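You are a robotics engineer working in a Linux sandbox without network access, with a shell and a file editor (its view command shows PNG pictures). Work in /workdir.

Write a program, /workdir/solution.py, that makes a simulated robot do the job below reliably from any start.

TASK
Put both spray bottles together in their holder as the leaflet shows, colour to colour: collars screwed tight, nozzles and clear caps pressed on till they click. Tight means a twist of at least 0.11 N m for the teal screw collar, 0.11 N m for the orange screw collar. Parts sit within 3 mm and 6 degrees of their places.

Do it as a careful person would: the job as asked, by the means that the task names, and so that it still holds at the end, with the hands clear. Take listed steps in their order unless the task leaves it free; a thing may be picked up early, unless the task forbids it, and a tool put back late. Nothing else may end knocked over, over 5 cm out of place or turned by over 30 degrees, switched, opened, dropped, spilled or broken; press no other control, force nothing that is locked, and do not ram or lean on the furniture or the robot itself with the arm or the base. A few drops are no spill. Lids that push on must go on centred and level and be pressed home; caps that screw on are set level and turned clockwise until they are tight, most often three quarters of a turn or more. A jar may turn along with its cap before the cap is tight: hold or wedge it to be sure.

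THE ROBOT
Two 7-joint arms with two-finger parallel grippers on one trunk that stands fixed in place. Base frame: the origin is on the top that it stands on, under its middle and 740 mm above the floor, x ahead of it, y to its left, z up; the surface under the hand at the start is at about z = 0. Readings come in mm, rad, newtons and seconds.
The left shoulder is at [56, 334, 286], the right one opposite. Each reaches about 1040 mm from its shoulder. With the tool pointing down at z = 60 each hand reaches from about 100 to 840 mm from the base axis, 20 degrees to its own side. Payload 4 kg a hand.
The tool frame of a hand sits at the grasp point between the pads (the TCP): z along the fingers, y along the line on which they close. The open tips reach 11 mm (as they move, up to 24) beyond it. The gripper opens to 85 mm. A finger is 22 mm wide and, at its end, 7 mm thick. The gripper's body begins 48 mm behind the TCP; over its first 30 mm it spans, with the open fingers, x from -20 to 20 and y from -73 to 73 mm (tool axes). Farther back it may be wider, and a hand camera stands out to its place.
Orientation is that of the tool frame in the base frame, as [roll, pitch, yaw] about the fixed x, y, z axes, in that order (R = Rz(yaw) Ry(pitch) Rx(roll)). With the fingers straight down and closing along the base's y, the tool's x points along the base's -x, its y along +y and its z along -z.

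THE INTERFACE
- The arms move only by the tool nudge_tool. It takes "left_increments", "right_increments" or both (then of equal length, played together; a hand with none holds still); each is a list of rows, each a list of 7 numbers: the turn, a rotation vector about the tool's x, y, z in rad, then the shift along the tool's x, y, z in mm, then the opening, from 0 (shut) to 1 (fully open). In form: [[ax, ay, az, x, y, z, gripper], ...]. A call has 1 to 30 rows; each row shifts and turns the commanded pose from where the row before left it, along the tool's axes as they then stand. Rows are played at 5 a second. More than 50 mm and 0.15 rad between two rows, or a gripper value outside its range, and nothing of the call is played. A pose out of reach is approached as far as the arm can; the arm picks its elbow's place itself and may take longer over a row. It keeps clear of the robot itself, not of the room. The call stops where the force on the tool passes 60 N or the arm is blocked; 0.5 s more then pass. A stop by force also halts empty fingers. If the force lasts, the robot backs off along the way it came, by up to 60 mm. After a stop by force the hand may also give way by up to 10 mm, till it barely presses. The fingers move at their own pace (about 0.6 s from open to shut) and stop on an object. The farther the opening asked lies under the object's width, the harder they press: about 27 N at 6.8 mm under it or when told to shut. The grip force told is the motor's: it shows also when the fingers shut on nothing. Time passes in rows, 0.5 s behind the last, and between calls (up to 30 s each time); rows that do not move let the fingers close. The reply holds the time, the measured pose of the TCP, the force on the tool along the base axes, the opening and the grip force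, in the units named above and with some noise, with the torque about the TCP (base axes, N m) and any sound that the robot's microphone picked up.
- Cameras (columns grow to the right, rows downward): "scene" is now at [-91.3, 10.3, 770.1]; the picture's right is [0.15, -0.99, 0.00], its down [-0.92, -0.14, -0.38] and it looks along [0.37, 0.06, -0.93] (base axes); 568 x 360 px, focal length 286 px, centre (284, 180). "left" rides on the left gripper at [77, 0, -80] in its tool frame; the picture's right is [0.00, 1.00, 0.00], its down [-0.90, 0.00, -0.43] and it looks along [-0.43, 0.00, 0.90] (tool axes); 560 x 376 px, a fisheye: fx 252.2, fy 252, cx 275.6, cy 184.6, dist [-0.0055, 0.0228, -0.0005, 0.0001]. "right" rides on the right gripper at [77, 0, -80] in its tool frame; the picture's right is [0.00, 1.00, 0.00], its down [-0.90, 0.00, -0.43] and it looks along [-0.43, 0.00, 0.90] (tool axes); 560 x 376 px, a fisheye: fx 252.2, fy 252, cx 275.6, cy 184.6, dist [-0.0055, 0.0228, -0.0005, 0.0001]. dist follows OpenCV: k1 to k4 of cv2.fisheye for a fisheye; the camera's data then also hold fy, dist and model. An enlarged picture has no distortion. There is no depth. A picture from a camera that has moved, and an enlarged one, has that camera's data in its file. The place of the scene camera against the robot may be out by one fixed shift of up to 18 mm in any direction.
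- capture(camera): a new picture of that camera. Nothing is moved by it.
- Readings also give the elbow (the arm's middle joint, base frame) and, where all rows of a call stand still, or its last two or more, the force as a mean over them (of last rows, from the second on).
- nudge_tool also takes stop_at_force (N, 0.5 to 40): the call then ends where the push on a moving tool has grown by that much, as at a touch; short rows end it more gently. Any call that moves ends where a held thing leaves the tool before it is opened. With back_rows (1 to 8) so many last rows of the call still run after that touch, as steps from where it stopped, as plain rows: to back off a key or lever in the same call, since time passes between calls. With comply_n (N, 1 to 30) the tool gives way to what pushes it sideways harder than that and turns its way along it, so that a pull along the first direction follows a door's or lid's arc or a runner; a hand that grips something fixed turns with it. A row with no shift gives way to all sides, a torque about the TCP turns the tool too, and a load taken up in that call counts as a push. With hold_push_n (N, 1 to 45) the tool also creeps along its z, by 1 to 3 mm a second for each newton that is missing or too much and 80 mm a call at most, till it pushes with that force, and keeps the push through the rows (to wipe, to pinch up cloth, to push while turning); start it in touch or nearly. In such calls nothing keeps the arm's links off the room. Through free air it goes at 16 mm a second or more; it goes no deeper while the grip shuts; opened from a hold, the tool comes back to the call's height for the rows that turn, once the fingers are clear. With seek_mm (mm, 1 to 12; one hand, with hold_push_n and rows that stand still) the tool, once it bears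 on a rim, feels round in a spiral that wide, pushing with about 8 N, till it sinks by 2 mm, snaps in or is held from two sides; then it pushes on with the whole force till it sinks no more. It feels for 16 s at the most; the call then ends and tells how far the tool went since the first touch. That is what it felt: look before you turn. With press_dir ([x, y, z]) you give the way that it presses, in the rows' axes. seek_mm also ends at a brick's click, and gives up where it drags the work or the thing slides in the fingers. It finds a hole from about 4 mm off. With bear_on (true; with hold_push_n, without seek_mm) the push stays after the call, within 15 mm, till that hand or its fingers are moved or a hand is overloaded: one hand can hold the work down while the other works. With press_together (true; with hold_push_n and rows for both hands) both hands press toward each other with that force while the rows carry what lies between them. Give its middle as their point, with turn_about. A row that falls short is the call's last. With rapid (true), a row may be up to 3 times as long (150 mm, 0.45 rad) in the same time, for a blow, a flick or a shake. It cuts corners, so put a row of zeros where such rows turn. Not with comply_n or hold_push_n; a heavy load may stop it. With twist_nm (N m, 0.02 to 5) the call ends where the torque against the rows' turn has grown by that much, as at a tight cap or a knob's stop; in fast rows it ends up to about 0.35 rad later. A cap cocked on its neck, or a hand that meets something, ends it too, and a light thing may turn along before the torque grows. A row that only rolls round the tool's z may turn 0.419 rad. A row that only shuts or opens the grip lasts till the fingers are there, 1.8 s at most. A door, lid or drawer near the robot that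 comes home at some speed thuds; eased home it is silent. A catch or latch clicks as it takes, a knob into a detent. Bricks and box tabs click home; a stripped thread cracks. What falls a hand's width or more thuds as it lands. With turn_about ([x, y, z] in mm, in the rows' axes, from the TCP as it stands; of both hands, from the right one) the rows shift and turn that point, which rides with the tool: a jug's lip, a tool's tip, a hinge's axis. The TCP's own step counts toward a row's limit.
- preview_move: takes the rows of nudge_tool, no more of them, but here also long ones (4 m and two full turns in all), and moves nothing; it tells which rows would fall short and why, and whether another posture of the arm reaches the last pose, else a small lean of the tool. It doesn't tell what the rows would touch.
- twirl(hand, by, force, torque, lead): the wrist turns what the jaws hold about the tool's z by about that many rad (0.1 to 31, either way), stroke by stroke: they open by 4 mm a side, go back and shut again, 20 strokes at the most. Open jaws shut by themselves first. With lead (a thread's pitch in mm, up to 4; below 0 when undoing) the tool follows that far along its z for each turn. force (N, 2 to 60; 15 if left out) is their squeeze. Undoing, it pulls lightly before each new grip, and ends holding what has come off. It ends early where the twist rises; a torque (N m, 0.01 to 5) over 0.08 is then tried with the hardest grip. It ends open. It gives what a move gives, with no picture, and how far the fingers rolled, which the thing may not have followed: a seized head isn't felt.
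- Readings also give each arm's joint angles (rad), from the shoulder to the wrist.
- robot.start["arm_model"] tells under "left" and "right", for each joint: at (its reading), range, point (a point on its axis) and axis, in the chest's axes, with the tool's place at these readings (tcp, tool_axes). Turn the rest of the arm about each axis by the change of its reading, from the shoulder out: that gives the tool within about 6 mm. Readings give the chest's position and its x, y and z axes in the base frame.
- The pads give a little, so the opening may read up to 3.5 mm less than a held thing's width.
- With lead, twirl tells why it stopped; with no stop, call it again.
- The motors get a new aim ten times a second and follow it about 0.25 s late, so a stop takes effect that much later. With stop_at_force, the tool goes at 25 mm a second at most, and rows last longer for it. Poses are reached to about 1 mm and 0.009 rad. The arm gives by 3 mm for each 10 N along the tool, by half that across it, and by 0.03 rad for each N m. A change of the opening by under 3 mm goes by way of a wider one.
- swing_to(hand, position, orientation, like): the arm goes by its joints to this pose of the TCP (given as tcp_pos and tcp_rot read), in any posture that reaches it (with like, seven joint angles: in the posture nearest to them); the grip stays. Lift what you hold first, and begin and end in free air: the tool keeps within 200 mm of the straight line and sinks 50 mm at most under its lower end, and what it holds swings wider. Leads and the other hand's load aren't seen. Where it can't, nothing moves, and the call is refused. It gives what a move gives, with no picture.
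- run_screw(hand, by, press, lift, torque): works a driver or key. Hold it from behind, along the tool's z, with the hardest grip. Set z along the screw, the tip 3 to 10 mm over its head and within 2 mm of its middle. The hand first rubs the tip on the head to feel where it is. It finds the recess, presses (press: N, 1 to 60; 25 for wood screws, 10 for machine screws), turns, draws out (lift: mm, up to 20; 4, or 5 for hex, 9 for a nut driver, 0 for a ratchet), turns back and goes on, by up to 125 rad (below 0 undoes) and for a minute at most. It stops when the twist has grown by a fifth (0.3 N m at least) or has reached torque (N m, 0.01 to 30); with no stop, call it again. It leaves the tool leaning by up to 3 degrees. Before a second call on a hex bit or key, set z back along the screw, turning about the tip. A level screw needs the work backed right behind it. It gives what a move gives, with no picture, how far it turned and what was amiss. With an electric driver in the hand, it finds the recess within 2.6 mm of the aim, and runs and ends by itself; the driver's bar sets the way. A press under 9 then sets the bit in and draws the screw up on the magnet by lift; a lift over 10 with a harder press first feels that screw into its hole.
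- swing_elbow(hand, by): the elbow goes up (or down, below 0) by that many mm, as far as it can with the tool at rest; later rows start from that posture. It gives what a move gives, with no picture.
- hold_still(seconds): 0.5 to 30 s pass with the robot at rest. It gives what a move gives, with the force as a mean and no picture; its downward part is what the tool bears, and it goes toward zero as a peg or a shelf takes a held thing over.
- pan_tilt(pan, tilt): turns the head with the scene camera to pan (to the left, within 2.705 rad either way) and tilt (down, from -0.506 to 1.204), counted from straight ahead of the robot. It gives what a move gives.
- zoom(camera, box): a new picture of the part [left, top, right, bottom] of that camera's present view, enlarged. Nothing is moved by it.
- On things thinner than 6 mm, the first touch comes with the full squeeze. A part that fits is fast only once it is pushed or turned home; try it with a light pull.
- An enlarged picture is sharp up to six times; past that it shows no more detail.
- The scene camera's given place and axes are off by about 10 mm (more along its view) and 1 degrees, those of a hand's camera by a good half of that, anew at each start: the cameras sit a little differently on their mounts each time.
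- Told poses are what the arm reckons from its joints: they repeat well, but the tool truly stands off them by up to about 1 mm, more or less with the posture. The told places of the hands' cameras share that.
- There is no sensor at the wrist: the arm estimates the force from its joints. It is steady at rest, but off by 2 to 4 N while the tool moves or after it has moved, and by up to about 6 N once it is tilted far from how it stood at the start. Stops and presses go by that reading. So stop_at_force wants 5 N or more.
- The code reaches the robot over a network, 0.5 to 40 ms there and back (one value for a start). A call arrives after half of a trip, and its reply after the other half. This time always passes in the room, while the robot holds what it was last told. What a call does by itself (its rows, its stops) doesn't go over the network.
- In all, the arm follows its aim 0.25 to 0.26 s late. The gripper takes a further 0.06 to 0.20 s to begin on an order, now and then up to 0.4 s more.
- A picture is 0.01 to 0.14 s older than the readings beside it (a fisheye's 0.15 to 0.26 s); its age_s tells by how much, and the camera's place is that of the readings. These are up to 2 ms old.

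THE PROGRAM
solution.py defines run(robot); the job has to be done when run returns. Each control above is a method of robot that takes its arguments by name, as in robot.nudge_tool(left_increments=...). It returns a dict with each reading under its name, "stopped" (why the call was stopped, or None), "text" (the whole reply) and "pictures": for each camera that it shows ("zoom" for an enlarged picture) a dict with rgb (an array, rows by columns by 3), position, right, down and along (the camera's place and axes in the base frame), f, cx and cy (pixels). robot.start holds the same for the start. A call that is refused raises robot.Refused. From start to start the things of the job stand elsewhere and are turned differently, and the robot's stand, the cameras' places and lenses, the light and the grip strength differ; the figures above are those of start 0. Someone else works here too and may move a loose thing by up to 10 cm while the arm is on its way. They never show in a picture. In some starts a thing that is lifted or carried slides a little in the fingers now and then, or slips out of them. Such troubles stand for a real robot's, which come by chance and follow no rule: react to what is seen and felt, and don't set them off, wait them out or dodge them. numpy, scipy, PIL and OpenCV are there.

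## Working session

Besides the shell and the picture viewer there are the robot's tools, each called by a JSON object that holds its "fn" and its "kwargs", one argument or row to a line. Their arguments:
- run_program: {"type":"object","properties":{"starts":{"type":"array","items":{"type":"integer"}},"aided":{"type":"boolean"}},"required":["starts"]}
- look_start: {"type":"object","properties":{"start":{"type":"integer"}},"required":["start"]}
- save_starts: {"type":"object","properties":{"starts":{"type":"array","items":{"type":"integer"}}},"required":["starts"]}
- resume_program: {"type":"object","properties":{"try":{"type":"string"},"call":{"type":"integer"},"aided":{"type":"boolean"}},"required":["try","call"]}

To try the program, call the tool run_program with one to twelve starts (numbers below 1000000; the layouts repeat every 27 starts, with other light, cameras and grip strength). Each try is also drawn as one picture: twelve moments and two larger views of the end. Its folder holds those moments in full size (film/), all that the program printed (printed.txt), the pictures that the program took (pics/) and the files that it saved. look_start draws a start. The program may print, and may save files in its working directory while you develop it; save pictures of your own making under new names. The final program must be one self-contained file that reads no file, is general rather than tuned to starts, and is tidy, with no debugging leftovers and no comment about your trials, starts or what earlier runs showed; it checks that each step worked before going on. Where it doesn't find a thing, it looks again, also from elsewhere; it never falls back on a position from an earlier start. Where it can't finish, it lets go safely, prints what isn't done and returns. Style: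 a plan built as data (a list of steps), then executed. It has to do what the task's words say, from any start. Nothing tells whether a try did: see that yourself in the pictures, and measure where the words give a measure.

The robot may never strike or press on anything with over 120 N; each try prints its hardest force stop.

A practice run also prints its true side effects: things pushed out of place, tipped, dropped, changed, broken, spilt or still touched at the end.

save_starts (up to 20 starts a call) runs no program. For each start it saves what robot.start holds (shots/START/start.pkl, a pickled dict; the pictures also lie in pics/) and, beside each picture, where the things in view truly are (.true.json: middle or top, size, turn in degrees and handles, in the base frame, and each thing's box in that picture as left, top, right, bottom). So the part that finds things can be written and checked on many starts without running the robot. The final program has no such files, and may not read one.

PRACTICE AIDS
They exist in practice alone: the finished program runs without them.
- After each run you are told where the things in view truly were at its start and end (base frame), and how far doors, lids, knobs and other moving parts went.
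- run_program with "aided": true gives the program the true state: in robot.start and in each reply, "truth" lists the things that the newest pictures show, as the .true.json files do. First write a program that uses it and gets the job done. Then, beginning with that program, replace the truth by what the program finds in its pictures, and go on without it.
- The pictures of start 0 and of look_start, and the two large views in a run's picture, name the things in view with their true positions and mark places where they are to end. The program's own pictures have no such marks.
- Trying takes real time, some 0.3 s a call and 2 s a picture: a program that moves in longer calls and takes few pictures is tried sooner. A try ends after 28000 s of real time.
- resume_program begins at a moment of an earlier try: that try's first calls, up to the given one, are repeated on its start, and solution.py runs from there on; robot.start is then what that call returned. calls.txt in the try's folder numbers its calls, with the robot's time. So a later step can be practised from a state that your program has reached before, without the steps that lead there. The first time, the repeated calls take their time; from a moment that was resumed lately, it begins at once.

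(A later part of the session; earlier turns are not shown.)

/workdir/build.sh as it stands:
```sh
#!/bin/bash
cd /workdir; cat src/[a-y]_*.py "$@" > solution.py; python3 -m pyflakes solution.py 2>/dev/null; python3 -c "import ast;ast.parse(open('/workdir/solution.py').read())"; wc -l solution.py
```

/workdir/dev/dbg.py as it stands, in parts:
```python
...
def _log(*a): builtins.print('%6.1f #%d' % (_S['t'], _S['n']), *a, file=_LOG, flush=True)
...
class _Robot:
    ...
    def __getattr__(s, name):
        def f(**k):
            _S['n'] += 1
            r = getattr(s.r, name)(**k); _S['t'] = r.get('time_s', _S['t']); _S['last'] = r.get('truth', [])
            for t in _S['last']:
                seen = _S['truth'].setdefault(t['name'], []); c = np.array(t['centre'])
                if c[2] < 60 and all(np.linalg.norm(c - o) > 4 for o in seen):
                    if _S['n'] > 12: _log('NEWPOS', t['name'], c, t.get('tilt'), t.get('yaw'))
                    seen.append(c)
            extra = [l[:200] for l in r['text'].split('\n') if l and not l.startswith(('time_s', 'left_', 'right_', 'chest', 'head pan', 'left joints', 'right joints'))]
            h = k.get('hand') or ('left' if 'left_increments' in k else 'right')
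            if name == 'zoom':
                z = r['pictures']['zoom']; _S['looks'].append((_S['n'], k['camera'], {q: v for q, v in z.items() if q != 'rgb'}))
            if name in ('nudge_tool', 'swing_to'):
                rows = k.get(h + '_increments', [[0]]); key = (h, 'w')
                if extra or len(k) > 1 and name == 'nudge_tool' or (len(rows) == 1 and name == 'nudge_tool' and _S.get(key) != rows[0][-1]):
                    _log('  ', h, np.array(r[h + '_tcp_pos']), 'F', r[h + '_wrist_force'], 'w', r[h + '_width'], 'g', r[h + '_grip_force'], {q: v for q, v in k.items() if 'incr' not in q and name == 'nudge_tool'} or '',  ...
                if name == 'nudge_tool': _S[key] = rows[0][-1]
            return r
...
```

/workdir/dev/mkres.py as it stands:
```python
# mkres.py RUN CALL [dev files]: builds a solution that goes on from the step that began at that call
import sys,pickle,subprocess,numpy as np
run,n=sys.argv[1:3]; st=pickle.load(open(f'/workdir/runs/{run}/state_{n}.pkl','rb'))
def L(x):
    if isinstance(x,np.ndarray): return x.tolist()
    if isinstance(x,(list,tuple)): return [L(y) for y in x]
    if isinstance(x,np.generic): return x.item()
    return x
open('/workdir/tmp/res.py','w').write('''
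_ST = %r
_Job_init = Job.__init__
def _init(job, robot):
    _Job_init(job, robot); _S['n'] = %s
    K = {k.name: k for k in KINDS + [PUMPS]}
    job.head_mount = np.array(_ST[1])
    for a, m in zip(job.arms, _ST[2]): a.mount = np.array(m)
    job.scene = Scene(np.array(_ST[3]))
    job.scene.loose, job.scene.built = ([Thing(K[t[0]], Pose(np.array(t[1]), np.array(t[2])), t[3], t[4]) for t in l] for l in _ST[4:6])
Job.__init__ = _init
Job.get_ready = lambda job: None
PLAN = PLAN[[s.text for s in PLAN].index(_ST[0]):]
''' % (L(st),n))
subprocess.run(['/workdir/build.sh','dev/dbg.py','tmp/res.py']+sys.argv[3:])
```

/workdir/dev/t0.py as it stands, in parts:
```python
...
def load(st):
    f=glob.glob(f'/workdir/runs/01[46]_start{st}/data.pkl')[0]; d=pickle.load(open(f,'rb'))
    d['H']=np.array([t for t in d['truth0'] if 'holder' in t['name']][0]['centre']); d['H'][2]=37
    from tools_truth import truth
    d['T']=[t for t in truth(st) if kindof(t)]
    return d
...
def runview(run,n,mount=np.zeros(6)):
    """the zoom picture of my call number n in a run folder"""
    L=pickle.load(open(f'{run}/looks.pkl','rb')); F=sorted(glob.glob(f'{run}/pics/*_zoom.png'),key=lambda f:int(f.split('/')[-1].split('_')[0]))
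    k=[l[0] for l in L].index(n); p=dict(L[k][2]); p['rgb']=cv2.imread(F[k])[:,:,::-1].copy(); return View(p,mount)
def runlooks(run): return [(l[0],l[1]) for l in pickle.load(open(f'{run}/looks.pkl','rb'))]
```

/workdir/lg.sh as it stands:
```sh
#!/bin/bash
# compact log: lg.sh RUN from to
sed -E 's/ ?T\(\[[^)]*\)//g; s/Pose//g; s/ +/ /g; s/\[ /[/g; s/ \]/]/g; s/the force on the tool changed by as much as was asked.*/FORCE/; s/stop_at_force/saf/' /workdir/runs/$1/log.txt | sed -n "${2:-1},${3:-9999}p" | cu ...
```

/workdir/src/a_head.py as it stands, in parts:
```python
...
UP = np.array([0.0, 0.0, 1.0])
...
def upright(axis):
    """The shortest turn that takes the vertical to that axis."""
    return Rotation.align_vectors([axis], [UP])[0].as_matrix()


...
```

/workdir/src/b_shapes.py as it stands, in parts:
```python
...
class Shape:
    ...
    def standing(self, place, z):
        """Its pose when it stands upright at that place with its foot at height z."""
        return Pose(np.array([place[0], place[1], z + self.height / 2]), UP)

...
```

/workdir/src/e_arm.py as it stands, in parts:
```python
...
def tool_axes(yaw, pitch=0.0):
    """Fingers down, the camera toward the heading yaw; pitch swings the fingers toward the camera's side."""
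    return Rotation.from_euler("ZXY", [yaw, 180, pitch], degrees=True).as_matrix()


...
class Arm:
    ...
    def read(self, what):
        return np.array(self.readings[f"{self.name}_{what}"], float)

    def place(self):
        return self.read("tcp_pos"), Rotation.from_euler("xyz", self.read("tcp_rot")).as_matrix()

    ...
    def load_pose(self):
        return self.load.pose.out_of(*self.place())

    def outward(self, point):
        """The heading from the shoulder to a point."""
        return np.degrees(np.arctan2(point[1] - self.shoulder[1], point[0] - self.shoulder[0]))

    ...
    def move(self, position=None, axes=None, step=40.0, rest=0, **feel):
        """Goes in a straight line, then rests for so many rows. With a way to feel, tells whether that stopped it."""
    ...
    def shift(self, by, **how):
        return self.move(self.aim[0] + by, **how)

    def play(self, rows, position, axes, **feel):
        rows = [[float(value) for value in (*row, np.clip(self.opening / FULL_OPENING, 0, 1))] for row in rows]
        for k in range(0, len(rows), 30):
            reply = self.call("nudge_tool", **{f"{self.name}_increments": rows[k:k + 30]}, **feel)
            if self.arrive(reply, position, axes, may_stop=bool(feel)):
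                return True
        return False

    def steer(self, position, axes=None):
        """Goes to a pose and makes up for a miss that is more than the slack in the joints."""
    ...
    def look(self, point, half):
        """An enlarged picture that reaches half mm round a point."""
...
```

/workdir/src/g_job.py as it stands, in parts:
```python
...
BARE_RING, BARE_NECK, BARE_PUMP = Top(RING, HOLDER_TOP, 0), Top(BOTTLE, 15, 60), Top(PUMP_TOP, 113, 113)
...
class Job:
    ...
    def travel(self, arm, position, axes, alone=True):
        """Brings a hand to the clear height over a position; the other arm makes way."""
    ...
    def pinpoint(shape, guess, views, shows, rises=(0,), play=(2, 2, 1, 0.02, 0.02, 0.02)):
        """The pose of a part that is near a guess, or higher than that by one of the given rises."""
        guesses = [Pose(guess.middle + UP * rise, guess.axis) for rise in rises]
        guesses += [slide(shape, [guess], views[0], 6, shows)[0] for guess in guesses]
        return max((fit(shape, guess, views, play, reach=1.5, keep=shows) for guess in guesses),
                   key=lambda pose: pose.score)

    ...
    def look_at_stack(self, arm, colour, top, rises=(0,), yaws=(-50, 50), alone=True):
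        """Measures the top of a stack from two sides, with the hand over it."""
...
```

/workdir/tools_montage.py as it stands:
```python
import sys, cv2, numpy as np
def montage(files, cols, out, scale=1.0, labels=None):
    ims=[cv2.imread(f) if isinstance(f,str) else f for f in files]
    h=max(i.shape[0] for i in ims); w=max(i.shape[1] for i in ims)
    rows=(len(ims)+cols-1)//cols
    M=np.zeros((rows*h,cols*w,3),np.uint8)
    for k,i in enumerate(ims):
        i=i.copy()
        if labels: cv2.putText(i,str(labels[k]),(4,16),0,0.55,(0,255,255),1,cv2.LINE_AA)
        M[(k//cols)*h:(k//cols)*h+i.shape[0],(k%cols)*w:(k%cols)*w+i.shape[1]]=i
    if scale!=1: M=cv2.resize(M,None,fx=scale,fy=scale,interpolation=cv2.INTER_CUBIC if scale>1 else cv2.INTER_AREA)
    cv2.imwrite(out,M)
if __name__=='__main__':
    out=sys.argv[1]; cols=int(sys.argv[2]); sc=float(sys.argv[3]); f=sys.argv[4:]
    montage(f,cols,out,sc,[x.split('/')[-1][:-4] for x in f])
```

```bash
cd /workdir && for s in 0 2 3 4 5 6 7 8; do echo "-- $s"; awk '/STEP set the/{f=1} /STEP screw|STEP press/{f=0} f' runs/022_start$s/log.txt | grep -E "stop_at_force': 7|look_at_load|insert" | grep -B2 insert | grep -v "^--" | sed -E 's/.*look_at_load.*-> Pose\(\[ *([^]]*)\].*world.*/L \1/; s/.*(left|right) \[([^]]*)\] F \[([^]]*)\].*7\} ?(.{0,18}).*/\1 \2 F \3 \4/; s/.*insert +//' | tr -s ' ' | paste - - - | head -7; done
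```

```text
-- 0
L 0.28 0. 14.18	right 292.4 140.8 137.9 F 0.6, -0.8, 0.8 ["stopped in row 1	False
L 0.24 0. 14.12	right 292.5 140.1 134.8 F -1.6, -2.1, 3.7 	True
L 0.28 -0. 15.3 	left 291.7 51.3 138.1 F 1.5, 1.7, 1.3 ["stopped in row 1	False
L 0.29 -0. 15.68	left 293.2 51.3 139.7 F 0.1, 0.7, -0.8 ["stopped in row 1	False
L 0.29 -0. 16.2 	left 292.8 50.7 137.9 F -0.5, 1.1, 0.7 ["stopped in row 1	True
-- 2
L 0.07 -0. 15.53	left 291.1 142.8 137.7 F 0.0, 1.2, 1.0 ["stopped in row 1	False
L 0.09 -0. 15.59	left 292. 143. 139.2 F 1.7, -0.3, -0.1 ["stopped in row 1	False
L 0.12 -0. 15.54	left 292.6 142.7 139.5 F 3.3, -0.8, -0.6 ["stopped in row 1	False
L -0.01 -0. 16.9 	left 291.6 143.1 137.7 F -0.5, 0.4, 4.7 	True
L -0.09 0. 14.25	right 290.9 50.5 138. F 0.3, -1.0, 0.1 ["stopped in row 1	False
-- 3
L 0.31 0. 14.54	left 238.8 137.1 137.8 F -1.8, -0.8, -0.3 ["stopped in row 1	False
L 0.29 0. 14.1 	left 239.2 137.1 137.8 F -0.4, -0.6, 0.8 ["stopped in row 1	False
L 0.25 0. 14.06	left 239.3 137.2 138.1 F -0.2, 0.8, 1.1 ["stopped in row 1	False
L 0.51 0. 14.63	left 240.2 137. 137.6 F 0.0, 0.0, 0.3 ["stopped in row 1	False
L 0.47 0. 14.33	left 239.9 137. 137.7 F -2.0, 0.3, 0.0 ["stopped in row 1	False
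L 0.44 0. 13.92	left 239.5 136.1 139.5 F -1.5, -0.6, -0.3 ["stopped in row 1	False
L -0.06 0. 13.94	left 240.8 137.1 138.1 F -2.2, -0.2, 1.1 ["stopped in row 1	False
-- 4
L -0.37 -0. 15.9 	left 243.1 -8.9 137.9 F -0.1, 0.2, 6.6 	False
L -0.39 -0. 15.7 	left 242.5 -7.8 139.8 F 0.3, 0.7, 1.3 ["stopped in row 1	False
L -0.41 -0. 15.86	left 243.1 -8.5 138.4 F -0.2, -1.0, 1.2 ["stopped in row 1	False
L 0.35 -0. 14.01	right 241.1 -9.1 138.1 F -0.9, -0.8, 1.4 ["stopped in row 1	False
L 0.25 0. 13.75	right 241.5 -10.2 138. F -1.3, -0.9, 0.8 ["stopped in row 1	False
-- 5
L -4.67 -0. 14.12	right 286.5 -4.8 138.7 F -0.9, -0.6, -0.2 ["stopped in row 1	False
L -4.68 -0. 13.98	right 286.8 -5.5 138.7 F -0.6, -1.3, -0.5 ["stopped in row 1	False
L -4.69 -0. 14.07	right 287.2 -6.9 138.6 F -0.8, -2.0, 1.1 ["stopped in row 1	False
L 0.04 0. 14.31	left 290.4 -11. 138.4 F -1.4, 0.1, 1.8 ["stopped in row 1	False
L 0.02 0. 14.22	left 289.7 -11.1 138.9 F 0.9, 1.8, 2.0 ["stopped in row 1	False
L 0.01 0. 14.22	left 289.4 -11.3 138.5 F 0.4, 0.3, -0.1 ["stopped in row 1	False
L -0.36 0. 15.09	left 290.7 -11.5 138.9 F 1.7, 0.4, 0.5 ["stopped in row 1	False
-- 6
L 0.08 0. 15.03	right 241. 90.4 133.9 F 2.1, 0.8, 0.6 	True
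L 0.15 0. 14.13	right 242.1 -2. 137.2 F 1.1, -0.1, 2.2 ["stopped in row 1	False
L 0.14 0. 13.67	right 242. -1.4 137.2 F -0.1, 0.0, 2.2 ["stopped in row 1	False
L 0.12 0. 13.57	right 242.1 -1.5 137.2 F -0.5, 1.3, 2.5 ["stopped in row 1	False
L 0.07 0. 14.58	right 241.5 -1.1 138.4 F -1.3, 0.6, 2.1 ["stopped in row 1	False
L 0.01 0. 14.45	right 241.7 -0.9 138.3 F -0.1, 2.0, 2.6 ["stopped in row 1	False
L -0.02 0. 14.4 	right 242.6 -1.4 138.5 F 1.6, 0.7, 2.0 ["stopped in row 1	False
-- 7
L 0.14 -0. 15.95	right 287.7 40.2 139.3 F -0.8, -0.5, 0.7 ["stopped in row 1	False
L 0.12 -0. 15.77	right 288.1 39.9 139.3 F -1.5, -1.7, 1.6 ["stopped in row 1	False
L 0.14 -0. 15.5 	right 287.6 39.2 133.9 F -1.0, -1.9, -0.2 	True
L -0.16 -0. 14.92	right 288.8 -49.2 138.2 F 0.5, -1.0, 1.5 ["stopped in row 1	False
L -0.21 -0. 14.83	right 289.6 -49.7 139.9 F -0.3, -2.1, -0.6 ["stopped in row 1	False
L -0.26 -0. 14.63	right 289.4 -50. 135. F -0.2, -0.8, 3.4 	True
-- 8
L 0.3 0. 13.99	right 289.5 39.6 136.8 F 0.9, -0.8, 0.5 ["stopped in row 1	False
L 0.29 0. 14.2 	right 290. 39.9 134.4 F -0.4, -0.4, 4.7 	True
L -0.42 0. 14.38	right 289.5 -46.7 138.5 F 0.4, 0.0, 2.0 ["stopped in row 1	False
L -0.44 -0. 14.22	right 289.7 -47.6 138.1 F 0.7, 0.2, 1.3 ["stopped in row 1	False
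L -0.47 -0. 13.82	right 289.7 -48.4 138.3 F 1.3, -0.3, -0.3 ["stopped in row 1	False
L 0.1 0. 13.9	right 288.8 -47.5 137.9 F -0.3, -0.8, 0.4 ["stopped in row 1	False
L 0.06 -0. 13.66	right 289.9 -48.1 138.1 F 0.9, -0.8, 1.7 ["stopped in row 1	False
```

```bash
cd /workdir && ./lg.sh 022_start4 1 999 165 | awk '/STEP set the teal collar/{f=1} f' | sed -n '7,36p' | grep -v "insert"; echo; ./lg.sh 022_start6 1 999 165 | awk '/STEP press a cap onto the orange/{f=1} f' | sed -n '6,14p'; echo;  ./lg.sh 022_start2 1 999 165 | awk '/STEP set the orange collar/{f=1} f' | sed -n '7,15p'
```

```text
 308.6 #210 look_at_stack left teal Top124.0 ([242.17 -7.98 123.71] t0.1 h-133 s0.80)
 308.6 #211 look_at_load ([-0.35 0. 15.6] t179.9 h-0 s0.74) -> ([-0.37 -0. 15.9] t179.5 h-180 s0.40) world ([239.97 -9.82 190.59] t0.7 h171 s0.40)
 313.3 #214 left [243.1 -8.9 137.9] F [-0.1, 0.2, 6.6] w 28.0 g 25.6 {'saf': 7} 
 324.0 #222 look_at_stack left teal Top124.0 ([241.94 -7.5 123.8] t0.1 h-114 s0.75)
 324.0 #223 look_at_load ([-0.37 -0. 15.9] t179.5 h-180 s0.40) -> ([-0.39 -0. 15.7] t179.9 h-0 s0.40) world ([240.35 -9.79 191.11] t1.1 h-7 s0.40)
 328.5 #226 left [242.5 -7.8 139.8] F [0.3, 0.7, 1.3] w 27.5 g 25.5 {'saf': 7} ["stopped in row 10 (left hand): FORCE
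 339.4 #234 look_at_stack left teal Top124.0 ([242. -7.52 123.5] t0.2 h-130 s0.71)
 339.4 #235 look_at_load ([-0.39 -0. 15.7] t179.9 h-0 s0.40) -> ([-0.41 -0. 15.86] t179.6 h-0 s0.39) world ([239.64 -10.2 191.14] t0.3 h-30 s0.39)
 344.9 #238 left [243.1 -8.5 138.4] F [-0.2, -1.0, 1.2] w 27.5 g 25.8 {'saf': 7} ["stopped in row 10 (left hand): FORCE
 346.6 #239 PRINT set the teal collar on the teal bottle: the teal collar does not go home
 348.4 #242 look_at_load ([-0.41 -0. 15.86] t179.6 h-0 s0.39) -> ([-0.49 0.12 17.85] t178.9 h-180 s0.41) world ([242.06 -7. 187.55] t1.3 h172 s0.41)
 348.4 #242 choose_grasp Grasp(left [370.6 -104.78 35.27] x[0.5 -0.87 0.] z[-0. -0. -1.] o45 c11)
 348.4 #242 choose_resting_place [[371.16 -105.36 37.86] [-0.01 0.01 -1.] ([370.6 -104.78 20.] t0.0 h0 s0.00)]
 355.4 #245 NEWPOS teal screw collar [371. -105. 37.] 1 -120.0
 357.3 #246 NEWPOS teal screw collar [371. -105. 24.] 1 -120.0
 357.3 #246 left [371.4 -105.1 37.7] F [1.2, -0.7, 0.7] w 27.5 g 26.1 {'saf': 6} 
 358.2 #247 left [371.3 -105. 37.6] F [1.1, -0.3, 0.9] w 40.0 g 0.1 
 376.1 #257 inspect teal collar ([370.6 -104.78 20.] t0.0 h0 s0.00) m2.00 -> teal collar ([371.13 -105.02 20.] t0.0 h84 s0.77) m1.00
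 376.1 #257 choose_grasp Grasp(right [371.13 -105.02 35.27] x[0.87 0.5 -0.] z[-0. -0. -1.] o45 c8)
 382.2 #261 lastlook ([371.1 -104.88 20.] t0.0 h54 s0.71) shift [-0.03 0.13 0.]
 385.7 #264 right [371. -105.2 35.] F [-1.3, 0.1, 2.7] w 45.1 g 0.0 {'saf': 8} 
 387.1 #265 NEWPOS teal screw collar [371. -106. 20.] 0 -121.0
 387.1 #265 right [370.9 -105.4 35.] F [-0.5, 0.3, 2.8] w 28.0 g 29.5 
 395.3 #272 look_at_stack right teal Top124.0 ([241.22 -9.02 123.8] t0.1 h-42 s0.73)
 395.3 #273 look_at_load ([0.43 0. 15.] t180.0 h-0 s0.71) -> ([0.35 -0. 14.01] t178.2 h0 s0.63) world ([240.05 -9.96 192.49] t1.7 h107 s0.63)
 399.8 #276 right [241.1 -9.1 138.1] F [-0.9, -0.8, 1.4] w 28.0 g 29.9 {'saf': 7} ["stopped in row 10 (right hand): FORCE

1016.2 #721 right [194.6 -282.1 42.1] F [-0.8, -0.5, 1.4] w 41.5 g 0.0 {'saf': 8} 
1017.3 #722 right [194.5 -282.1 42.] F [-0.8, 0.1, 1.6] w 24.8 g 30.0 
1019.7 #725 look_at_load ([3.45 0. 18.81] t149.8 h180 s0.63) -> ([3.19 0.19 18.62] t150.4 h180 s0.56) world ([187.83 -284.06 195.48] t0.3 h2 s0.56)
1019.7 #725 choose_grasp Grasp(right [370.72 54.94 44.] x[0.71 0.71 0.] z[0. -0. -1.] o42 c10)
1019.7 #725 choose_resting_place [[369.83 61.43 41.8] [0.05 -0.5 -0.87] ([370.72 54.94 24.] t0.0 h0 s0.00)]
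1026.7 #728 right [369.5 61.4 41.9] F [-0.5, -0.6, -0.6] w 24.4 g 28.7 {'saf': 6} 
1028.2 #729 right [369.5 61.4 41.8] F [-0.3, -0.8, -0.4] w 36.4 g 0.2 
1040.1 #738 inspect cap ([370.72 54.94 24.] t0.0 h0 s0.00) m2.00 -> cap ([370.97 55.27 24.] t0.0 h-175 s0.56) m1.00
1040.1 #738 choose_grasp Grasp(right [370.97 55.27 44.] x[0.71 0.71 0.] z[0. 0. -1.] o42 c10)

 564.7 #393 look_at_stack right orange Top124.0 ([291.34 50.84 123.35] t0.0 h5 s0.76)
 564.7 #394 look_at_load ([-0.06 0. 15.5] t179.8 h-180 s0.74) -> ([-0.09 0. 14.25] t178.6 h0 s0.52) world ([290.9 50.04 192.05] t1.3 h104 s0.52)
 569.3 #397 right [290.9 50.5 138.] F [0.3, -1.0, 0.1] w 26.6 g 27.4 {'saf': 7} ["stopped in row 10 (right hand): FORCE
 569.3 #397 insert False
 580.3 #405 look_at_stack right orange Top124.0 ([293.87 52.2 123.87] t0.1 h123 s0.14)
 580.3 #405 PRINT set the orange collar on the orange bottle: the orange stack is not as it should be
 580.3 #406 look_at_load ([-0.09 0. 14.25] t178.6 h0 s0.52) -> ([-0.16 0. 14.] t178.6 h0 s0.63) world ([291.18 50.29 191.2] t0.4 h114 s0.63)
 580.3 #406 choose_grasp Grasp(right [420.7 105.15 35.27] x[0.71 0.71 0.] z[0. -0. -1.] o45 c12)
 580.3 #406 choose_resting_place [[420.8 105.27 34.33] [0. -0. -1.] ([420.7 105.15 20.] t0.0 h0 s0.00)]
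```

```bash
cd /workdir && ./lg.sh 022_start4 1 999 165 | awk '/STEP set the teal collar/{f=1} f' | sed -n '37,50p' | grep -v "insert"; echo; ./lg.sh 022_start6 1 999 165 | awk '/STEP press a cap onto the orange/{f=1} f' | sed -n '18,25p'; grep NEWPOS runs/022_start2/log.txt | cut -c1-100
```

```text
 410.7 #284 look_at_stack right teal Top124.0 ([241.44 -9.38 123.51] t0.2 h-66 s0.77)
 410.7 #285 look_at_load ([0.35 -0. 14.01] t178.2 h0 s0.63) -> ([0.25 0. 13.75] t178.0 h0 s0.62) world ([240.36 -9.38 190.97] t0.2 h-102 s0.62)
 415.3 #288 right [241.5 -10.2 138.] F [-1.3, -0.9, 0.8] w 28.0 g 29.2 {'saf': 7} ["stopped in row 10 (right hand): FORCE
 427.9 #296 look_at_stack right teal Top124.0 ([233.94 -5.01 124.19] t0.0 h80 s0.22)
 427.9 #296 PRINT set the teal collar on the teal bottle: the teal stack is not as it should be
 427.9 #297 look_at_load ([0.25 0. 13.75] t178.0 h0 s0.62) -> ([0.22 0. 13.82] t177.1 h0 s0.56) world ([240.19 -9.2 191.09] t0.8 h126 s0.56)
 427.9 #297 choose_grasp Grasp(right [370.6 -104.78 35.27] x[0.87 0.5 0.] z[0. -0. -1.] o45 c8)
 427.9 #297 choose_resting_place [[370.41 -104.91 34.5] [0. -0. -1.] ([370.6 -104.78 20.] t0.0 h0 s0.00)]
 432.5 #299 NEWPOS teal spray bottle [372. -105. 59.] 2 158.0
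 432.5 #299 right [375.1 -101.5 111.9] F [-1.9, -0.7, 5.1] w 27.5 g 27.5 ['stops so far: 1, the hardest at 60 N', 'stopped in row 5 (right hand): the force on the to
 432.5 #299 PRINT set the teal collar on the teal bottle: the right arm fell short (stopped in row 5 (right hand): the force on the tool passed its limit at 60 N (th
 433.6 #300 right [373.8 -101.5 204.7] F [-0.6, 0.3, 1.9] w 27.5 g 28.3 ['stops so far: 1, the hardest at 60 N']
 434.5 #301 right [374. -101.5 204.2] F [-0.7, 0.6, 1.9] w 27.5 g 27.7 ['stops so far: 1, the hardest at 60 N']

1058.9 #753 look_at_stack right orange Top112.5 ([241.51 -0.05 113.05] t0.2 h-35 s0.54)
1058.9 #754 look_at_load ([-0.18 0. 20.] t180.0 h180 s0.63) -> ([-0.25 0. 18.97] t178.3 h-0 s0.46) world ([240.68 -0.17 195.93] t1.5 h113 s0.46)
1064.6 #757 right [241. -0.5 154.5] F [-0.5, 0.9, 2.4] w 24.8 g 30.5 {'saf': 14} ['heard: snap', "stopped in row 16 (right hand): FORCE
1064.6 #757 insert False
1075.6 #765 look_at_stack right orange Top112.5 ([248.18 -0.97 112.65] t0.0 h138 s0.28)
1075.6 #765 PRINT press a cap onto the orange bottle: the orange stack is not as it should be
1075.6 #766 look_at_load ([-0.25 0. 18.97] t178.3 h-0 s0.46) -> ([-0.3 0. 18.75] t177.1 h-0 s0.40) world ([240.58 0.54 195.05] t0.9 h113 s0.40)
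1075.6 #766 choose_grasp Grasp(right [370.72 54.94 44.] x[0.71 0.71 0.] z[0. -0. -1.] o42 c10)
 135.5 #80 NEWPOS orange sock [579. 562.   4.] None None
 135.5 #80 NEWPOS orange sock [579. 650.   4.] None None
 304.3 #208 NEWPOS teal screw collar [420. 105.  32.] 1 102.0
 306.0 #209 NEWPOS teal screw collar [420. 105.  21.] 1 102.0
 584.5 #408 NEWPOS orange spray bottle [424. 109.  59.] 3 10.0
 588.9 #413 NEWPOS orange spray bottle [419. 103.  59.] 8 11.0
 594.3 #419 NEWPOS orange spray bottle [413.  92.  59.] 3 12.0
 595.2 #420 NEWPOS orange spray bottle [413.  96.  58.] 1 12.0
 598.5 #424 NEWPOS pump with dip tube [348.  21.  27.] 101 -15.0
 598.5 #424 NEWPOS orange spray bottle [370.  46.  26.] 90 -43.0
 598.5 #424 NEWPOS orange screw collar [424. 109.  49.] 37 152.0
 600.3 #425 NEWPOS orange screw collar [424. 109.  38.] 37 152.0
 601.2 #426 NEWPOS orange screw collar [417. 102.  20.] 0 154.0
 618.7 #437 NEWPOS orange screw collar [423. 120.  20.] 0 155.0
 619.6 #438 NEWPOS orange screw collar [447. 193.  20.] 0 153.0
```

```bash
cd /workdir && cat > dev/pics.py <<'E'
# pics.py RUN size n1 n2 ...: montage of the zoom pictures of those calls
exec(open('/workdir/dev/t0.py').read())
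run='/workdir/runs/'+sys.argv[1]; S=int(sys.argv[2]); have=[l[0] for l in runlooks(run)]; ims=[]
for n in map(int,sys.argv[3:]):
    n=min(have,key=lambda h:abs(h-n)); im=runview(run,n).rgb[:,:,::-1]; im=cv2.resize(im,(S,S),interpolation=cv2.INTER_AREA); im=(255*(im/255.)**0.75).astype(np.uint8)
    cv2.putText(im,str(n),(3,14),0,0.5,(0,255,255),1,cv2.LINE_AA); ims.append(im)
c=min(len(ims),1300//S); ims+=[ims[0]*0]*(-len(ims)%c)
cv2.imwrite('/workdir/tmp/m.png',np.vstack([np.hstack(ims[i:i+c]) for i in range(0,len(ims),c)]))
E
python3 dev/pics.py 022_start2 300 390 393 394 402 405 406
```

```text
(no output)
```

View /workdir/tmp/m.png

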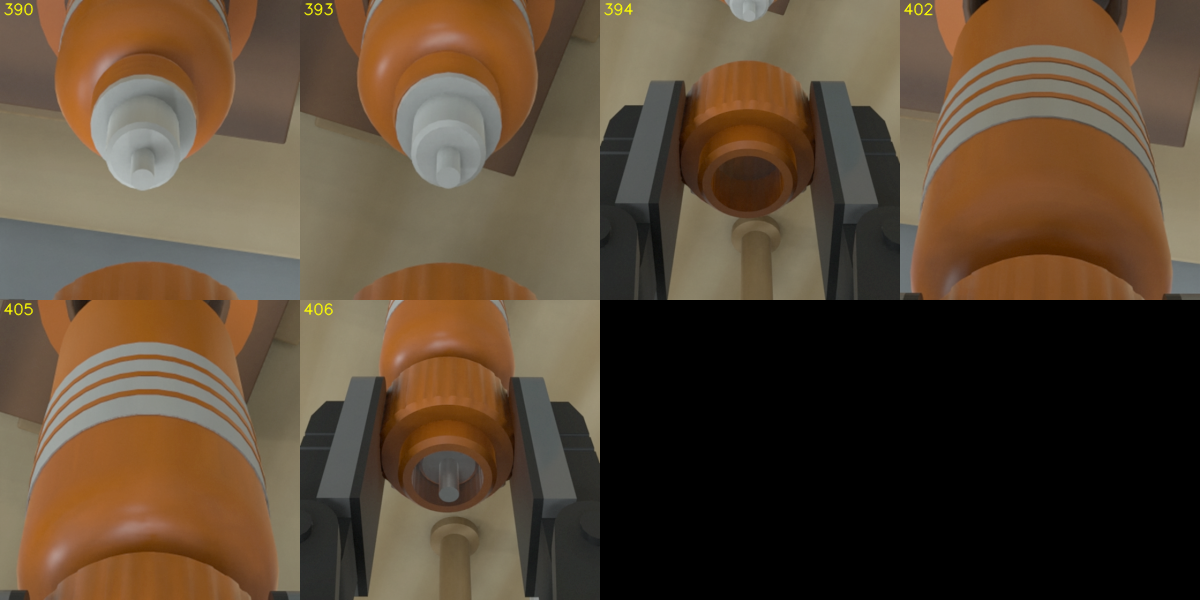

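```bash
cd /workdir && for s in 0 2 3 6 7 8; do echo "-- $s"; ./lg.sh 022_start$s 1 999 220 | grep -E "Top120|Top112.5|twist_nm" | awk '/Top112.5/{c++} c<9' | sed -E "s/.*look_at_stack (left|right) (teal|orange) Top([0-9.]*) \(\[([^]]*)\] (t[0-9.]*) h[-0-9]* (s[0-9.]*).*/\n\1 \2 \4 \5 \6/; s/.*(left|right) \[([^]]*)\] F.*twist_nm': 0.16\} ?(\[.stopped in row ([0-9]*))?.*/ | r\4/" | tr -d '\n' | sed -E 's/(left|right) (teal|orange)/\n\1 \2/g' | awk '{print}' | head -8; echo; done
```

```text
-- 0

right teal 291.11 140.85 119.32 t1.5 s0.68
right teal 290.71 140.94 119.82 t0.6 s0.67 | r6 | r | r | r6
left teal 291.09 142.14 113.29 t2.4 s0.57
left orange 291.52 51.77 120.14 t0.8 s0.69
left orange 290.61 51.25 119.71 t0.6 s0.68 | r | r | r | r7 | r3
right orange 290.47 51.14 112.62 t1.2 s0.54
left teal 291.63 141.93 113.21 t0.1 s0.52

-- 2

left teal 291.85 141.83 119.76 t0.6 s0.67
right teal 290.51 140.63 119.79 t0.8 s0.72 | r | r | r | r6 | r3
left teal 290.46 142.33 111.88 t1.1 s0.64
right teal 290.71 140.26 112.26 t0.1 s0.46

-- 3

right orange 238.76 49.91 119.72 t0.9 s0.69
left orange 239.25 49.46 119.24 t1.0 s0.68 | r | r | r | r6 | r2
right orange 239.39 49.9 112.83 t2.4 s0.56
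right orange 239.34 49.26 113.14 t0.1 s0.49

-- 6

right teal 240.93 90.16 120.08 t0.7 s0.72
right teal 240.66 90.61 119.62 t0.9 s0.72 | r | r | r14 | r8
left teal 240.21 90.97 111.86 t1.3 s0.61
right orange 241.21 -0.18 119.59 t0.4 s0.70
left orange 239.92 0.09 120.18 t0.7 s0.67 | r | r7 | r | r4
right orange 241.15 0.33 114.61 t0.5 s0.65
left teal 240.57 90.4 112.02 t0.3 s0.50

-- 7

right teal 289.54 40.39 119.29 t1.4 s0.65
right teal 289.88 38.54 119.97 t1.8 s0.68 | r | r | r | r7 | r3
left teal 289.14 38.13 112.46 t2.6 s0.57
right orange 288.9 -48.2 119.66 t1.3 s0.61
left orange 289.79 -50.33 120.13 t0.7 s0.71 | r | r | r | r6 | r4
right orange 288.85 -48.87 111.93 t1.7 s0.58

-- 8

right teal 289.18 40.48 120.12 t0.7 s0.72
right teal 289.56 40.34 119.91 t0.9 s0.72 | r | r | r | r5 | r2
left teal 289.27 39.75 111.93 t1.2 s0.66
right teal 289.03 41.18 112.02 t0.2 s0.55
```

```bash
cd /workdir && grep "STEP" runs/022_start3/log.txt | cut -c1-80 | sed -n 5,7p; cat > dev/e11.py <<'E'

PLAN = PLAN[:1]
def _t(name): return ' '.join('%s t%s' % (t['centre'], t.get('tilt')) for t in _S['last'] if name in t['name'] and abs(t['centre'][1] - 140) < 15 and abs(t['centre'][0] - 240) < 15)
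def _insert(self, arm, colour, seat):
    shape = arm.load.kind.shape
    target = self.look_at_stack(arm, colour, seat.onto)
    held = arm.load.pose
    foot = held.middle - held.axis * shape.height / 2
    axes = upright(arm.load_pose().axis).T @ arm.aim[1]
    def rep(txt): _log('X', txt, 'foot', arm.place()[0] + arm.place()[1] @ foot, 'F', arm.read('wrist_force'), 'C', _t('collar'), 'B', _t('teal spray'), 'P', _t('tube'), [l[:150] for l in arm.readings['text'].split('\n') if l and not l.startswith(('time_s', 'left', 'right', 'chest', 'head pan'))])
    for off, seek in (((0, 0), 0), ((0.8, 0.8), 0), ((0, 1.6), 0), ((-0.8, 0.8), 0), ((-1, -1), 3), ((2, 0), 3)):
        xy = target.middle[:2] + off
        arm.steer(np.r_[xy, 131] - axes @ foot, axes)
        arm.move(np.r_[xy, 117] - axes @ foot, step=3, rest=2); rep('%s above' % (off,))
        arm.play([[0] * 6] * 10, *arm.aim, hold_push_n=5); arm.aim = arm.place(); rep('push')
        if seek:
            arm.play([[0] * 6] * 2, *arm.aim, hold_push_n=6, seek_mm=seek); arm.aim = arm.place(); rep('seek')
        arm.shift(UP * 8, step=2, rest=2); rep('lift8')
    raise SystemExit
Job.insert = _insert
E
python3 dev/mkres.py 022_start3 $(grep "STEP set the teal" runs/022_start3/log.txt | sed -E 's/.*#([0-9]*) .*/\1/') dev/e11.py
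```

```text
 221.4 #150 === STEP put a pump into the orange bottle real 322
 270.7 #187 === STEP set the teal collar on the teal bottle real 384
 629.6 #456 === STEP set the orange collar on the orange bottle real 972
1438 solution.py
```

```bash
cd /workdir && sed -i 's/    raise SystemExit/    raise Trouble("end")/' dev/e11.py && cat >> dev/e11.py <<'E'
_attempt2 = attempt
def attempt(job, text, action, tries=1): return text == 'clear the hands' or _attempt2(job, text, action, 1)
E
python3 dev/mkres.py 022_start3 187 dev/e11.py
```

```text
1440 solution.py
```

{"fn": "resume_program", "kwargs": {
  "try": "022_start3",
  "call": 187,
  "aided": true
}}

```text
start 3: the program ran to its end; ended at 290 s after 12 calls; force stops 0; side effects: none; picture: runs/023_start3/film.png
truly, at the start (base frame, mm): teal spray bottle middle [409.0, 70.0, 58.0], turned -136.0 degrees; pump with dip tube middle [315.0, -155.0, 68.0], turned -90.0 degrees; orange spray bottle middle [393.0, 166.0, 58.0], turned 158.0 degrees; pump with dip tube middle [315.0, 345.0, 68.0], turned -90.0 degrees; teal screw collar middle [185.0, 347.0, 20.0], turned 24.0 degrees; black spray nozzle middle [364.0, -85.0, 16.0], turned 28.0 degrees; clear dust cap middle [218.0, -310.0, 15.0], turned -75.0 degrees; orange screw collar middle [255.0, -100.0, 20.0], turned -164.0 degrees; black spray nozzle middle [359.0, 314.0, 16.0], turned -63.0 degrees; clear dust cap middle [241.0, 322.0, 24.0], turned -129.0 degrees; spray project board middle [315.0, 95.0, 51.0], turned -90.0 degrees; bottle holder middle [240.0, 95.0, 23.0], turned -90.0 degrees; spray bottle leaflet middle [603.0, 130.0, 133.0], turned -85.0 degrees; orange sock middle [529.0, 562.0, 4.0], its own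 corners (two of the hem, then the upper outer ends) [[388.0, 599.0, 5.0], [521.0, 496.0, 5.0], [681.0, 569.0, 6.0], [654.0, 619.0, 7.0]], the middle of its top edge [501.0, 567.0, 1.0], 100% lying open; orange sock middle [529.0, 650.0, 4.0], its own corners (two of the hem, then the upper outer ends) [[388.0, 687.0, 5.0], [521.0, 584.0, 5.0], [681.0, 657.0, 6.0], [654.0, 707.0, 7.0]], the middle of its top edge [501.0, 655.0, 1.0], 100% lying open; teal tea towel middle [257.0, 607.0, 9.0], its own corners [[155.0, 729.0, 1.0], [166.0, 485.0, 1.0], [346.0, 482.0, 2.0], [357.0, 727.0, 1.0]], 53% lying open
truly, at the end (base frame, mm): teal spray bottle middle [240.0, 140.0, 64.0], turned -62.0 degrees; pump with dip tube middle [240.0, 49.0, 80.0], turned -6.0 degrees; orange spray bottle middle [240.0, 49.0, 64.0], turned -179.0 degrees; pump with dip tube middle [239.0, 139.0, 80.0], turned -87.0 degrees; teal screw collar middle [187.0, 277.0, 20.0], turned 20.0 degrees; black spray nozzle middle [364.0, -85.0, 16.0], turned 28.0 degrees; clear dust cap middle [218.0, -310.0, 15.0], turned -75.0 degrees; orange screw collar middle [255.0, -100.0, 20.0], turned -164.0 degrees; black spray nozzle middle [359.0, 314.0, 16.0], turned -63.0 degrees; clear dust cap middle [241.0, 322.0, 24.0], turned -129.0 degrees; bottle holder middle [240.0, 95.0, 23.0], turned -90.0 degrees; teal tea towel middle [257.0, 607.0, 9.0], its own corners [[155.0, 729.0, 1.0], [166.0, 485.0, 1.0], [346.0, 482.0, 2.0], [357.0, 727.0, 1.0]], 53% lying open; spray project board middle [315.0, 95.0, 51.0], turned -90.0 degrees; orange sock middle [529.0, 562.0, 4.0], its own corners (two of the hem, then the upper outer ends) [[388.0, 599.0, 5.0], [521.0, 496.0, 5.0], [681.0, 569.0, 6.0],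 [654.0, 619.0, 7.0]], the middle of its top edge [501.0, 567.0, 1.0], 100% lying open
set the teal collar on the teal bottle: the teal collar is no longer where it was
Not done: set the teal collar on the teal bottle
```

```bash
cd /workdir && ./lg.sh 023_start3 1 999 330 | grep -E " X |look_at|PRINT"
```

```text
 290.1 #199 PRINT set the teal collar on the teal bottle: the teal collar is no longer where it was
 290.1 #199 PRINT Not done: set the teal collar on the teal bottle
```

```bash
cd /workdir && sed -i 's/_attempt2(job, text, action, 1)/_attempt2(job, text, action, 2)/' dev/e11.py && python3 dev/mkres.py 022_start3 187 dev/e11.py
```

```text
1440 solution.py
```

{"fn": "resume_program", "kwargs": {
  "try": "022_start3",
  "call": 187,
  "aided": true
}}

```text
start 3: the program ran to its end; ended at 440 s after 101 calls; force stops 0; side effects: ms collar teal is still touched; picture: runs/024_start3/film.png
truly, at the start (base frame, mm): teal spray bottle middle [409.0, 70.0, 58.0], turned -136.0 degrees; pump with dip tube middle [315.0, -155.0, 68.0], turned -90.0 degrees; orange spray bottle middle [393.0, 166.0, 58.0], turned 158.0 degrees; pump with dip tube middle [315.0, 345.0, 68.0], turned -90.0 degrees; teal screw collar middle [185.0, 347.0, 20.0], turned 24.0 degrees; black spray nozzle middle [364.0, -85.0, 16.0], turned 28.0 degrees; clear dust cap middle [218.0, -310.0, 15.0], turned -75.0 degrees; orange screw collar middle [255.0, -100.0, 20.0], turned -164.0 degrees; black spray nozzle middle [359.0, 314.0, 16.0], turned -63.0 degrees; clear dust cap middle [241.0, 322.0, 24.0], turned -129.0 degrees; spray project board middle [315.0, 95.0, 51.0], turned -90.0 degrees; bottle holder middle [240.0, 95.0, 23.0], turned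 -90.0 degrees; spray bottle leaflet middle [603.0, 130.0, 133.0], turned -85.0 degrees; orange sock middle [529.0, 562.0, 4.0], its own corners (two of the hem, then the upper outer ends) [[388.0, 599.0, 5.0], [521.0, 496.0, 5.0], [681.0, 569.0, 6.0], [654.0, 619.0, 7.0]], the middle of its top edge [501.0, 567.0, 1.0], 100% lying open; orange sock middle [529.0, 650.0, 4.0], its own corners (two of the hem, then the upper outer ends) [[388.0, 687.0, 5.0], [521.0, 584.0, 5.0], [681.0, 657.0, 6.0], [654.0, 707.0, 7.0]], the middle of its top edge [501.0, 655.0, 1.0], 100% lying open; teal tea towel middle [257.0, 607.0, 9.0], its own corners [[155.0, 729.0, 1.0], [166.0, 485.0, 1.0], [346.0, 482.0, 2.0], [357.0, 727.0, 1.0]], 53% lying open
truly, at the end (base frame, mm): teal spray bottle middle [240.0, 139.0, 64.0], turned -61.0 degrees; pump with dip tube middle [240.0, 49.0, 80.0], turned -6.0 degrees; orange spray bottle middle [240.0, 49.0, 64.0], turned -179.0 degrees; pump with dip tube middle [240.0, 138.0, 80.0], turned -84.0 degrees; teal screw collar middle [243.0, 137.0, 132.0], turned -2.0 degrees; black spray nozzle middle [364.0, -85.0, 16.0], turned 28.0 degrees; clear dust cap middle [218.0, -310.0, 15.0], turned -75.0 degrees; orange screw collar middle [255.0, -100.0, 20.0], turned -164.0 degrees; black spray nozzle middle [359.0, 314.0, 16.0], turned -63.0 degrees; clear dust cap middle [241.0, 322.0, 24.0], turned -129.0 degrees; bottle holder middle [240.0, 95.0, 23.0], turned -90.0 degrees; spray project board middle [315.0, 95.0, 51.0], turned -90.0 degrees; spray bottle leaflet middle [603.0, 130.0, 133.0], turned -85.0 degrees
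set the teal collar on the teal bottle: the teal collar is no longer where it was
set the teal collar on the teal bottle: end
Not done: set the teal collar on the teal bottle
```

```bash
cd /workdir && ./lg.sh 024_start3 1 999 330 | grep -E " X |look_at|PRINT"
```

```text
 290.2 #199 PRINT set the teal collar on the teal bottle: the teal collar is no longer where it was
 314.3 #218 look_at_load ([3.17 0. 18.02] t150.1 h-180 s0.67) -> ([3.05 0.4 17.55] t148.7 h180 s0.64) world ([186.92 275.73 191.46] t1.4 h153 s0.64)
 350.5 #246 look_at_stack left teal Top124.0 ([239.82 137.73 123.07] t0.2 h-104 s0.68)
 354.4 #249 X (0, 0) above foot [240.24 138.02 117.3] F [-0.9 0.7 -0.4] C [238.0, 138.0, 129.0] t0 B [240.0, 140.0, 64.0] t0 P [239.0, 139.0, 80.0] t0 []
 356.9 #250 X push foot [239.79 137.62 113.6] F [-1.8 -0.3 4.8] C [238.0, 138.0, 126.0] t1 B [240.0, 140.0, 64.0] t0 P [239.0, 138.0, 80.0] t0 []
 358.8 #251 X lift8 foot [239.74 137.67 119.4] F [-2.1 -0.1 -1.3] C [238.0, 138.0, 132.0] t1 B [240.0, 140.0, 64.0] t0 P [239.0, 139.0, 80.0] t0 []
 364.1 #256 X (0.8, 0.8) above foot [240.27 138.34 116.9] F [-1.5 0.2 -0.3] C [238.0, 138.0, 129.0] t1 B [240.0, 140.0, 64.0] t0 P [239.0, 139.0, 80.0] t0 []
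 366.6 #257 X push foot [240.7 138.35 111.3] F [0. 0. 5.] C [239.0, 138.0, 124.0] t1 B [240.0, 139.0, 64.0] t1 P [239.0, 138.0, 80.0] t1 []
 368.5 #258 X lift8 foot [240.24 138.74 117.2] F [-1.8 -0.5 -2.] C [238.0, 139.0, 130.0] t1 B [240.0, 139.0, 64.0] t0 P [239.0, 138.0, 80.0] t0 []
 373.7 #263 X (0, 1.6) above foot [240.84 139.44 117.1] F [-0.8 -0.5 -1.3] C [239.0, 139.0, 129.0] t1 B [240.0, 139.0, 64.0] t0 P [239.0, 138.0, 80.0] t0 []
 376.2 #264 X push foot [240.79 138.54 111.3] F [-0.3 -0.1 4.8] C [239.0, 138.0, 124.0] t1 B [240.0, 139.0, 64.0] t0 P [239.0, 138.0, 80.0] t0 []
 378.1 #265 X lift8 foot [240.64 138.74 118.] F [-1.1 -2.4 -1.4] C [238.0, 139.0, 130.0] t1 B [240.0, 139.0, 64.0] t0 P [239.0, 138.0, 80.0] t0 []
 383.2 #270 X (-0.8, 0.8) above foot [239.39 138.29 116.9] F [0.6 -0.4 -0.1] C [238.0, 138.0, 129.0] t1 B [240.0, 139.0, 64.0] t0 P [239.0, 138.0, 80.0] t0 []
 385.8 #271 X push foot [240.14 137.82 111.6] F [-1.4 0.2 4.8] C [238.0, 138.0, 124.0] t1 B [240.0, 139.0, 64.0] t0 P [239.0, 138.0, 80.0] t0 []
 387.7 #272 X lift8 foot [239.39 138.09 117.8] F [-1.4 -1.1 -1.9] C [237.0, 138.0, 130.0] t1 B [240.0, 139.0, 64.0] t0 P [239.0, 138.0, 80.0] t0 []
 392.8 #277 X (-1, -1) above foot [239.19 136.37 117.4] F [-0.4 0.2 -0.6] C [237.0, 136.0, 129.0] t1 B [240.0, 139.0, 64.0] t0 P [239.0, 138.0, 80.0] t0 []
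 395.3 #278 X push foot [239.19 136.12 113.5] F [0.1 -1.3 6.] C [237.0, 136.0, 126.0] t1 B [240.0, 139.0, 64.0] t0 P [239.0, 138.0, 80.0] t0 []
 412.0 #279 X seek foot [238.7 138.04 113.6] F [-1.6 -1.5 9.6] C [237.0, 138.0, 126.0] t1 B [240.0, 141.0, 64.0] t1 P [239.0, 140.0, 80.0] t1 ['the left tool went since the first touch: [-0.8, 2.1, 0.2]']
 413.9 #280 X lift8 foot [237.6 139.89 119.] F [-2.2 -0.9 -0.7] C [236.0, 140.0, 131.0] t1 B [240.0, 139.0, 64.0] t0 P [239.0, 139.0, 80.0] t0 []
 419.1 #285 X (2, 0) above foot [242.1 137.19 117.1] F [-0.5 0.7 0.2] C [240.0, 137.0, 129.0] t1 B [240.0, 139.0, 64.0] t0 P [239.0, 139.0, 80.0] t0 []
 421.6 #286 X push foot [242.45 137.19 113.4] F [-1.2 0.1 5.4] C [240.0, 137.0, 126.0] t0 B [240.0, 139.0, 64.0] t0 P [239.0, 139.0, 80.0] t0 []
 438.3 #287 X seek foot [244.29 136.94 113.4] F [-2.4 -0.5 7.] C [242.0, 137.0, 126.0] t1 B [241.0, 140.0, 64.0] t1 P [241.0, 139.0, 80.0] t1 ['the left tool went since the first touch: [2.0, -0.4, 0.1]']
 440.2 #288 X lift8 foot [244.64 137.04 119.2] F [-1. 0.2 -0.7] C [243.0, 137.0, 132.0] t2 B [240.0, 139.0, 64.0] t0 P [240.0, 138.0, 80.0] t0 []
 440.2 #288 PRINT set the teal collar on the teal bottle: end
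 440.2 #288 PRINT Not done: set the teal collar on the teal bottle
```

```bash
cd /workdir && cat > dev/e12.py <<'E'

PLAN = PLAN[:1]
def _t(name): return ' '.join('%s t%s' % (t['centre'], t.get('tilt')) for t in _S['last'] if name in t['name'] and t['centre'][2] > 60 and abs(t['centre'][0] - 240) < 15)
def _mount(self, colour, kind, seat):
    for arm in self.arms:
        for top, keep, heights in ((BARE_PUMP, lambda p: p[:, 2] > 112.5, (204, 165)), (BARE_RING, None, (165,))):
          g = top.shape.standing(self.scene.rings[colour], top.foot)
          for h in heights:
            self.travel(arm, g.middle, tool_axes(arm.outward(g.middle)))
            V = []; out = []
            for rel in (-135, -90, -45, 0, 45, 90, 135):
                arm.move(np.r_[g.middle[:2], h], tool_axes(arm.outward(g.middle) + rel)); v = arm.look(g.middle, 22 if keep else 36); V.append(v)
                p = self.pinpoint(top.shape, g, [v], keep, play=(2, 2, 0.001, 0.001, 0.001, 0.001)); out.append((p.middle, arm.place()[1], p.score))
            A = np.concatenate([np.c_[np.eye(2), R[:2, :2]] for _, R, _ in out]); b = np.concatenate([m[:2] for m, _, _ in out])
            x = np.linalg.lstsq(A, b, rcond=None)[0]
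            _log('X', arm.name, h, 'centre', x[:2], 'tool err', x[2:], 'res', np.abs(A @ x - b).max().round(2), 'pair', self.pinpoint(top.shape, g, [V[2], V[4]], keep, play=(2, 2, 3, .01, .01, .01)).middle, 'tri', self.pinpoint(top.shape, g, [V[0], V[3], V[6]], keep, play=(2, 2, 3, .01, .01, .01)).middle, _t('tube'), _t('teal spray'))
Job.mount = _mount
_attempt2 = attempt
def attempt(job, text, action, tries=1): return text == 'clear the hands' or _attempt2(job, text, action, 1)
E
python3 dev/mkres.py 022_start3 187 dev/e12.py; grep tune runs/022_start3/log.txt | cut -c1-200
```

```text
1437 solution.py
  37.8 #25 tune  [[-2.32 -1.43 -6.47 -0.01 -0.    0.  ] [[240.6  138.82  37.  ] [240.55  48.73  37.  ]]]
  65.3 #42 tune  [[-7.12  1.67  0.39 -0.01 -0.01 -0.  ] [[239.9  139.14  37.  ] [239.75  49.21  37.  ]]]
```

{"fn": "resume_program", "kwargs": {
  "try": "022_start3",
  "call": 187,
  "aided": true
}}

```text
start 3: the program ran to its end; ended at 290 s after 12 calls; force stops 0; side effects: none; picture: runs/025_start3/film.png
truly, at the start (base frame, mm): teal spray bottle middle [409.0, 70.0, 58.0], turned -136.0 degrees; pump with dip tube middle [315.0, -155.0, 68.0], turned -90.0 degrees; orange spray bottle middle [393.0, 166.0, 58.0], turned 158.0 degrees; pump with dip tube middle [315.0, 345.0, 68.0], turned -90.0 degrees; teal screw collar middle [185.0, 347.0, 20.0], turned 24.0 degrees; black spray nozzle middle [364.0, -85.0, 16.0], turned 28.0 degrees; clear dust cap middle [218.0, -310.0, 15.0], turned -75.0 degrees; orange screw collar middle [255.0, -100.0, 20.0], turned -164.0 degrees; black spray nozzle middle [359.0, 314.0, 16.0], turned -63.0 degrees; clear dust cap middle [241.0, 322.0, 24.0], turned -129.0 degrees;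 spray project board middle [315.0, 95.0, 51.0], turned -90.0 degrees; bottle holder middle [240.0, 95.0, 23.0], turned -90.0 degrees; spray bottle leaflet middle [603.0, 130.0, 133.0], turned -85.0 degrees; orange sock middle [529.0, 562.0, 4.0], its own corners (two of the hem, then the upper outer ends) [[388.0, 599.0, 5.0], [521.0, 496.0, 5.0], [681.0, 569.0, 6.0], [654.0, 619.0, 7.0]], the middle of its top edge [501.0, 567.0, 1.0], 100% lying open; orange sock middle [529.0, 650.0, 4.0], its own corners (two of the hem, then the upper outer ends) [[388.0, 687.0, 5.0], [521.0, 584.0, 5.0], [681.0, 657.0, 6.0], [654.0, 707.0, 7.0]], the middle of its top edge [501.0, 655.0, 1.0], 100% lying open; teal tea towel middle [257.0, 607.0, 9.0], its own corners [[155.0, 729.0, 1.0], [166.0, 485.0, 1.0], [346.0, 482.0, 2.0], [357.0, 727.0, 1.0]], 53% lying open
truly, at the end (base frame, mm): teal spray bottle middle [240.0, 140.0, 64.0], turned -62.0 degrees; pump with dip tube middle [240.0, 49.0, 80.0], turned -6.0 degrees; orange spray bottle middle [240.0, 49.0, 64.0], turned -179.0 degrees; pump with dip tube middle [239.0, 139.0, 80.0], turned -87.0 degrees; teal screw collar middle [187.0, 277.0, 20.0], turned 20.0 degrees; black spray nozzle middle [364.0, -85.0, 16.0], turned 28.0 degrees; clear dust cap middle [218.0, -310.0, 15.0], turned -75.0 degrees; orange screw collar middle [255.0, -100.0, 20.0], turned -164.0 degrees; black spray nozzle middle [359.0, 314.0, 16.0], turned -63.0 degrees; clear dust cap middle [241.0, 322.0, 24.0], turned -129.0 degrees; bottle holder middle [240.0, 95.0, 23.0], turned -90.0 degrees; teal tea towel middle [257.0, 607.0, 9.0], its own corners [[155.0, 729.0, 1.0], [166.0, 485.0, 1.0], [346.0, 482.0, 2.0], [357.0, 727.0, 1.0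]], 53% lying open; spray project board middle [315.0, 95.0, 51.0], turned -90.0 degrees; orange sock middle [529.0, 562.0, 4.0], its own corners (two of the hem, then the upper outer ends) [[388.0, 599.0, 5.0], [521.0, 496.0, 5.0], [681.0, 569.0, 6.0], [654.0, 619.0, 7.0]], the middle of its top edge [501.0, 567.0, 1.0], 100% lying open
set the teal collar on the teal bottle: the teal collar is no longer where it was
Not done: set the teal collar on the teal bottle
```

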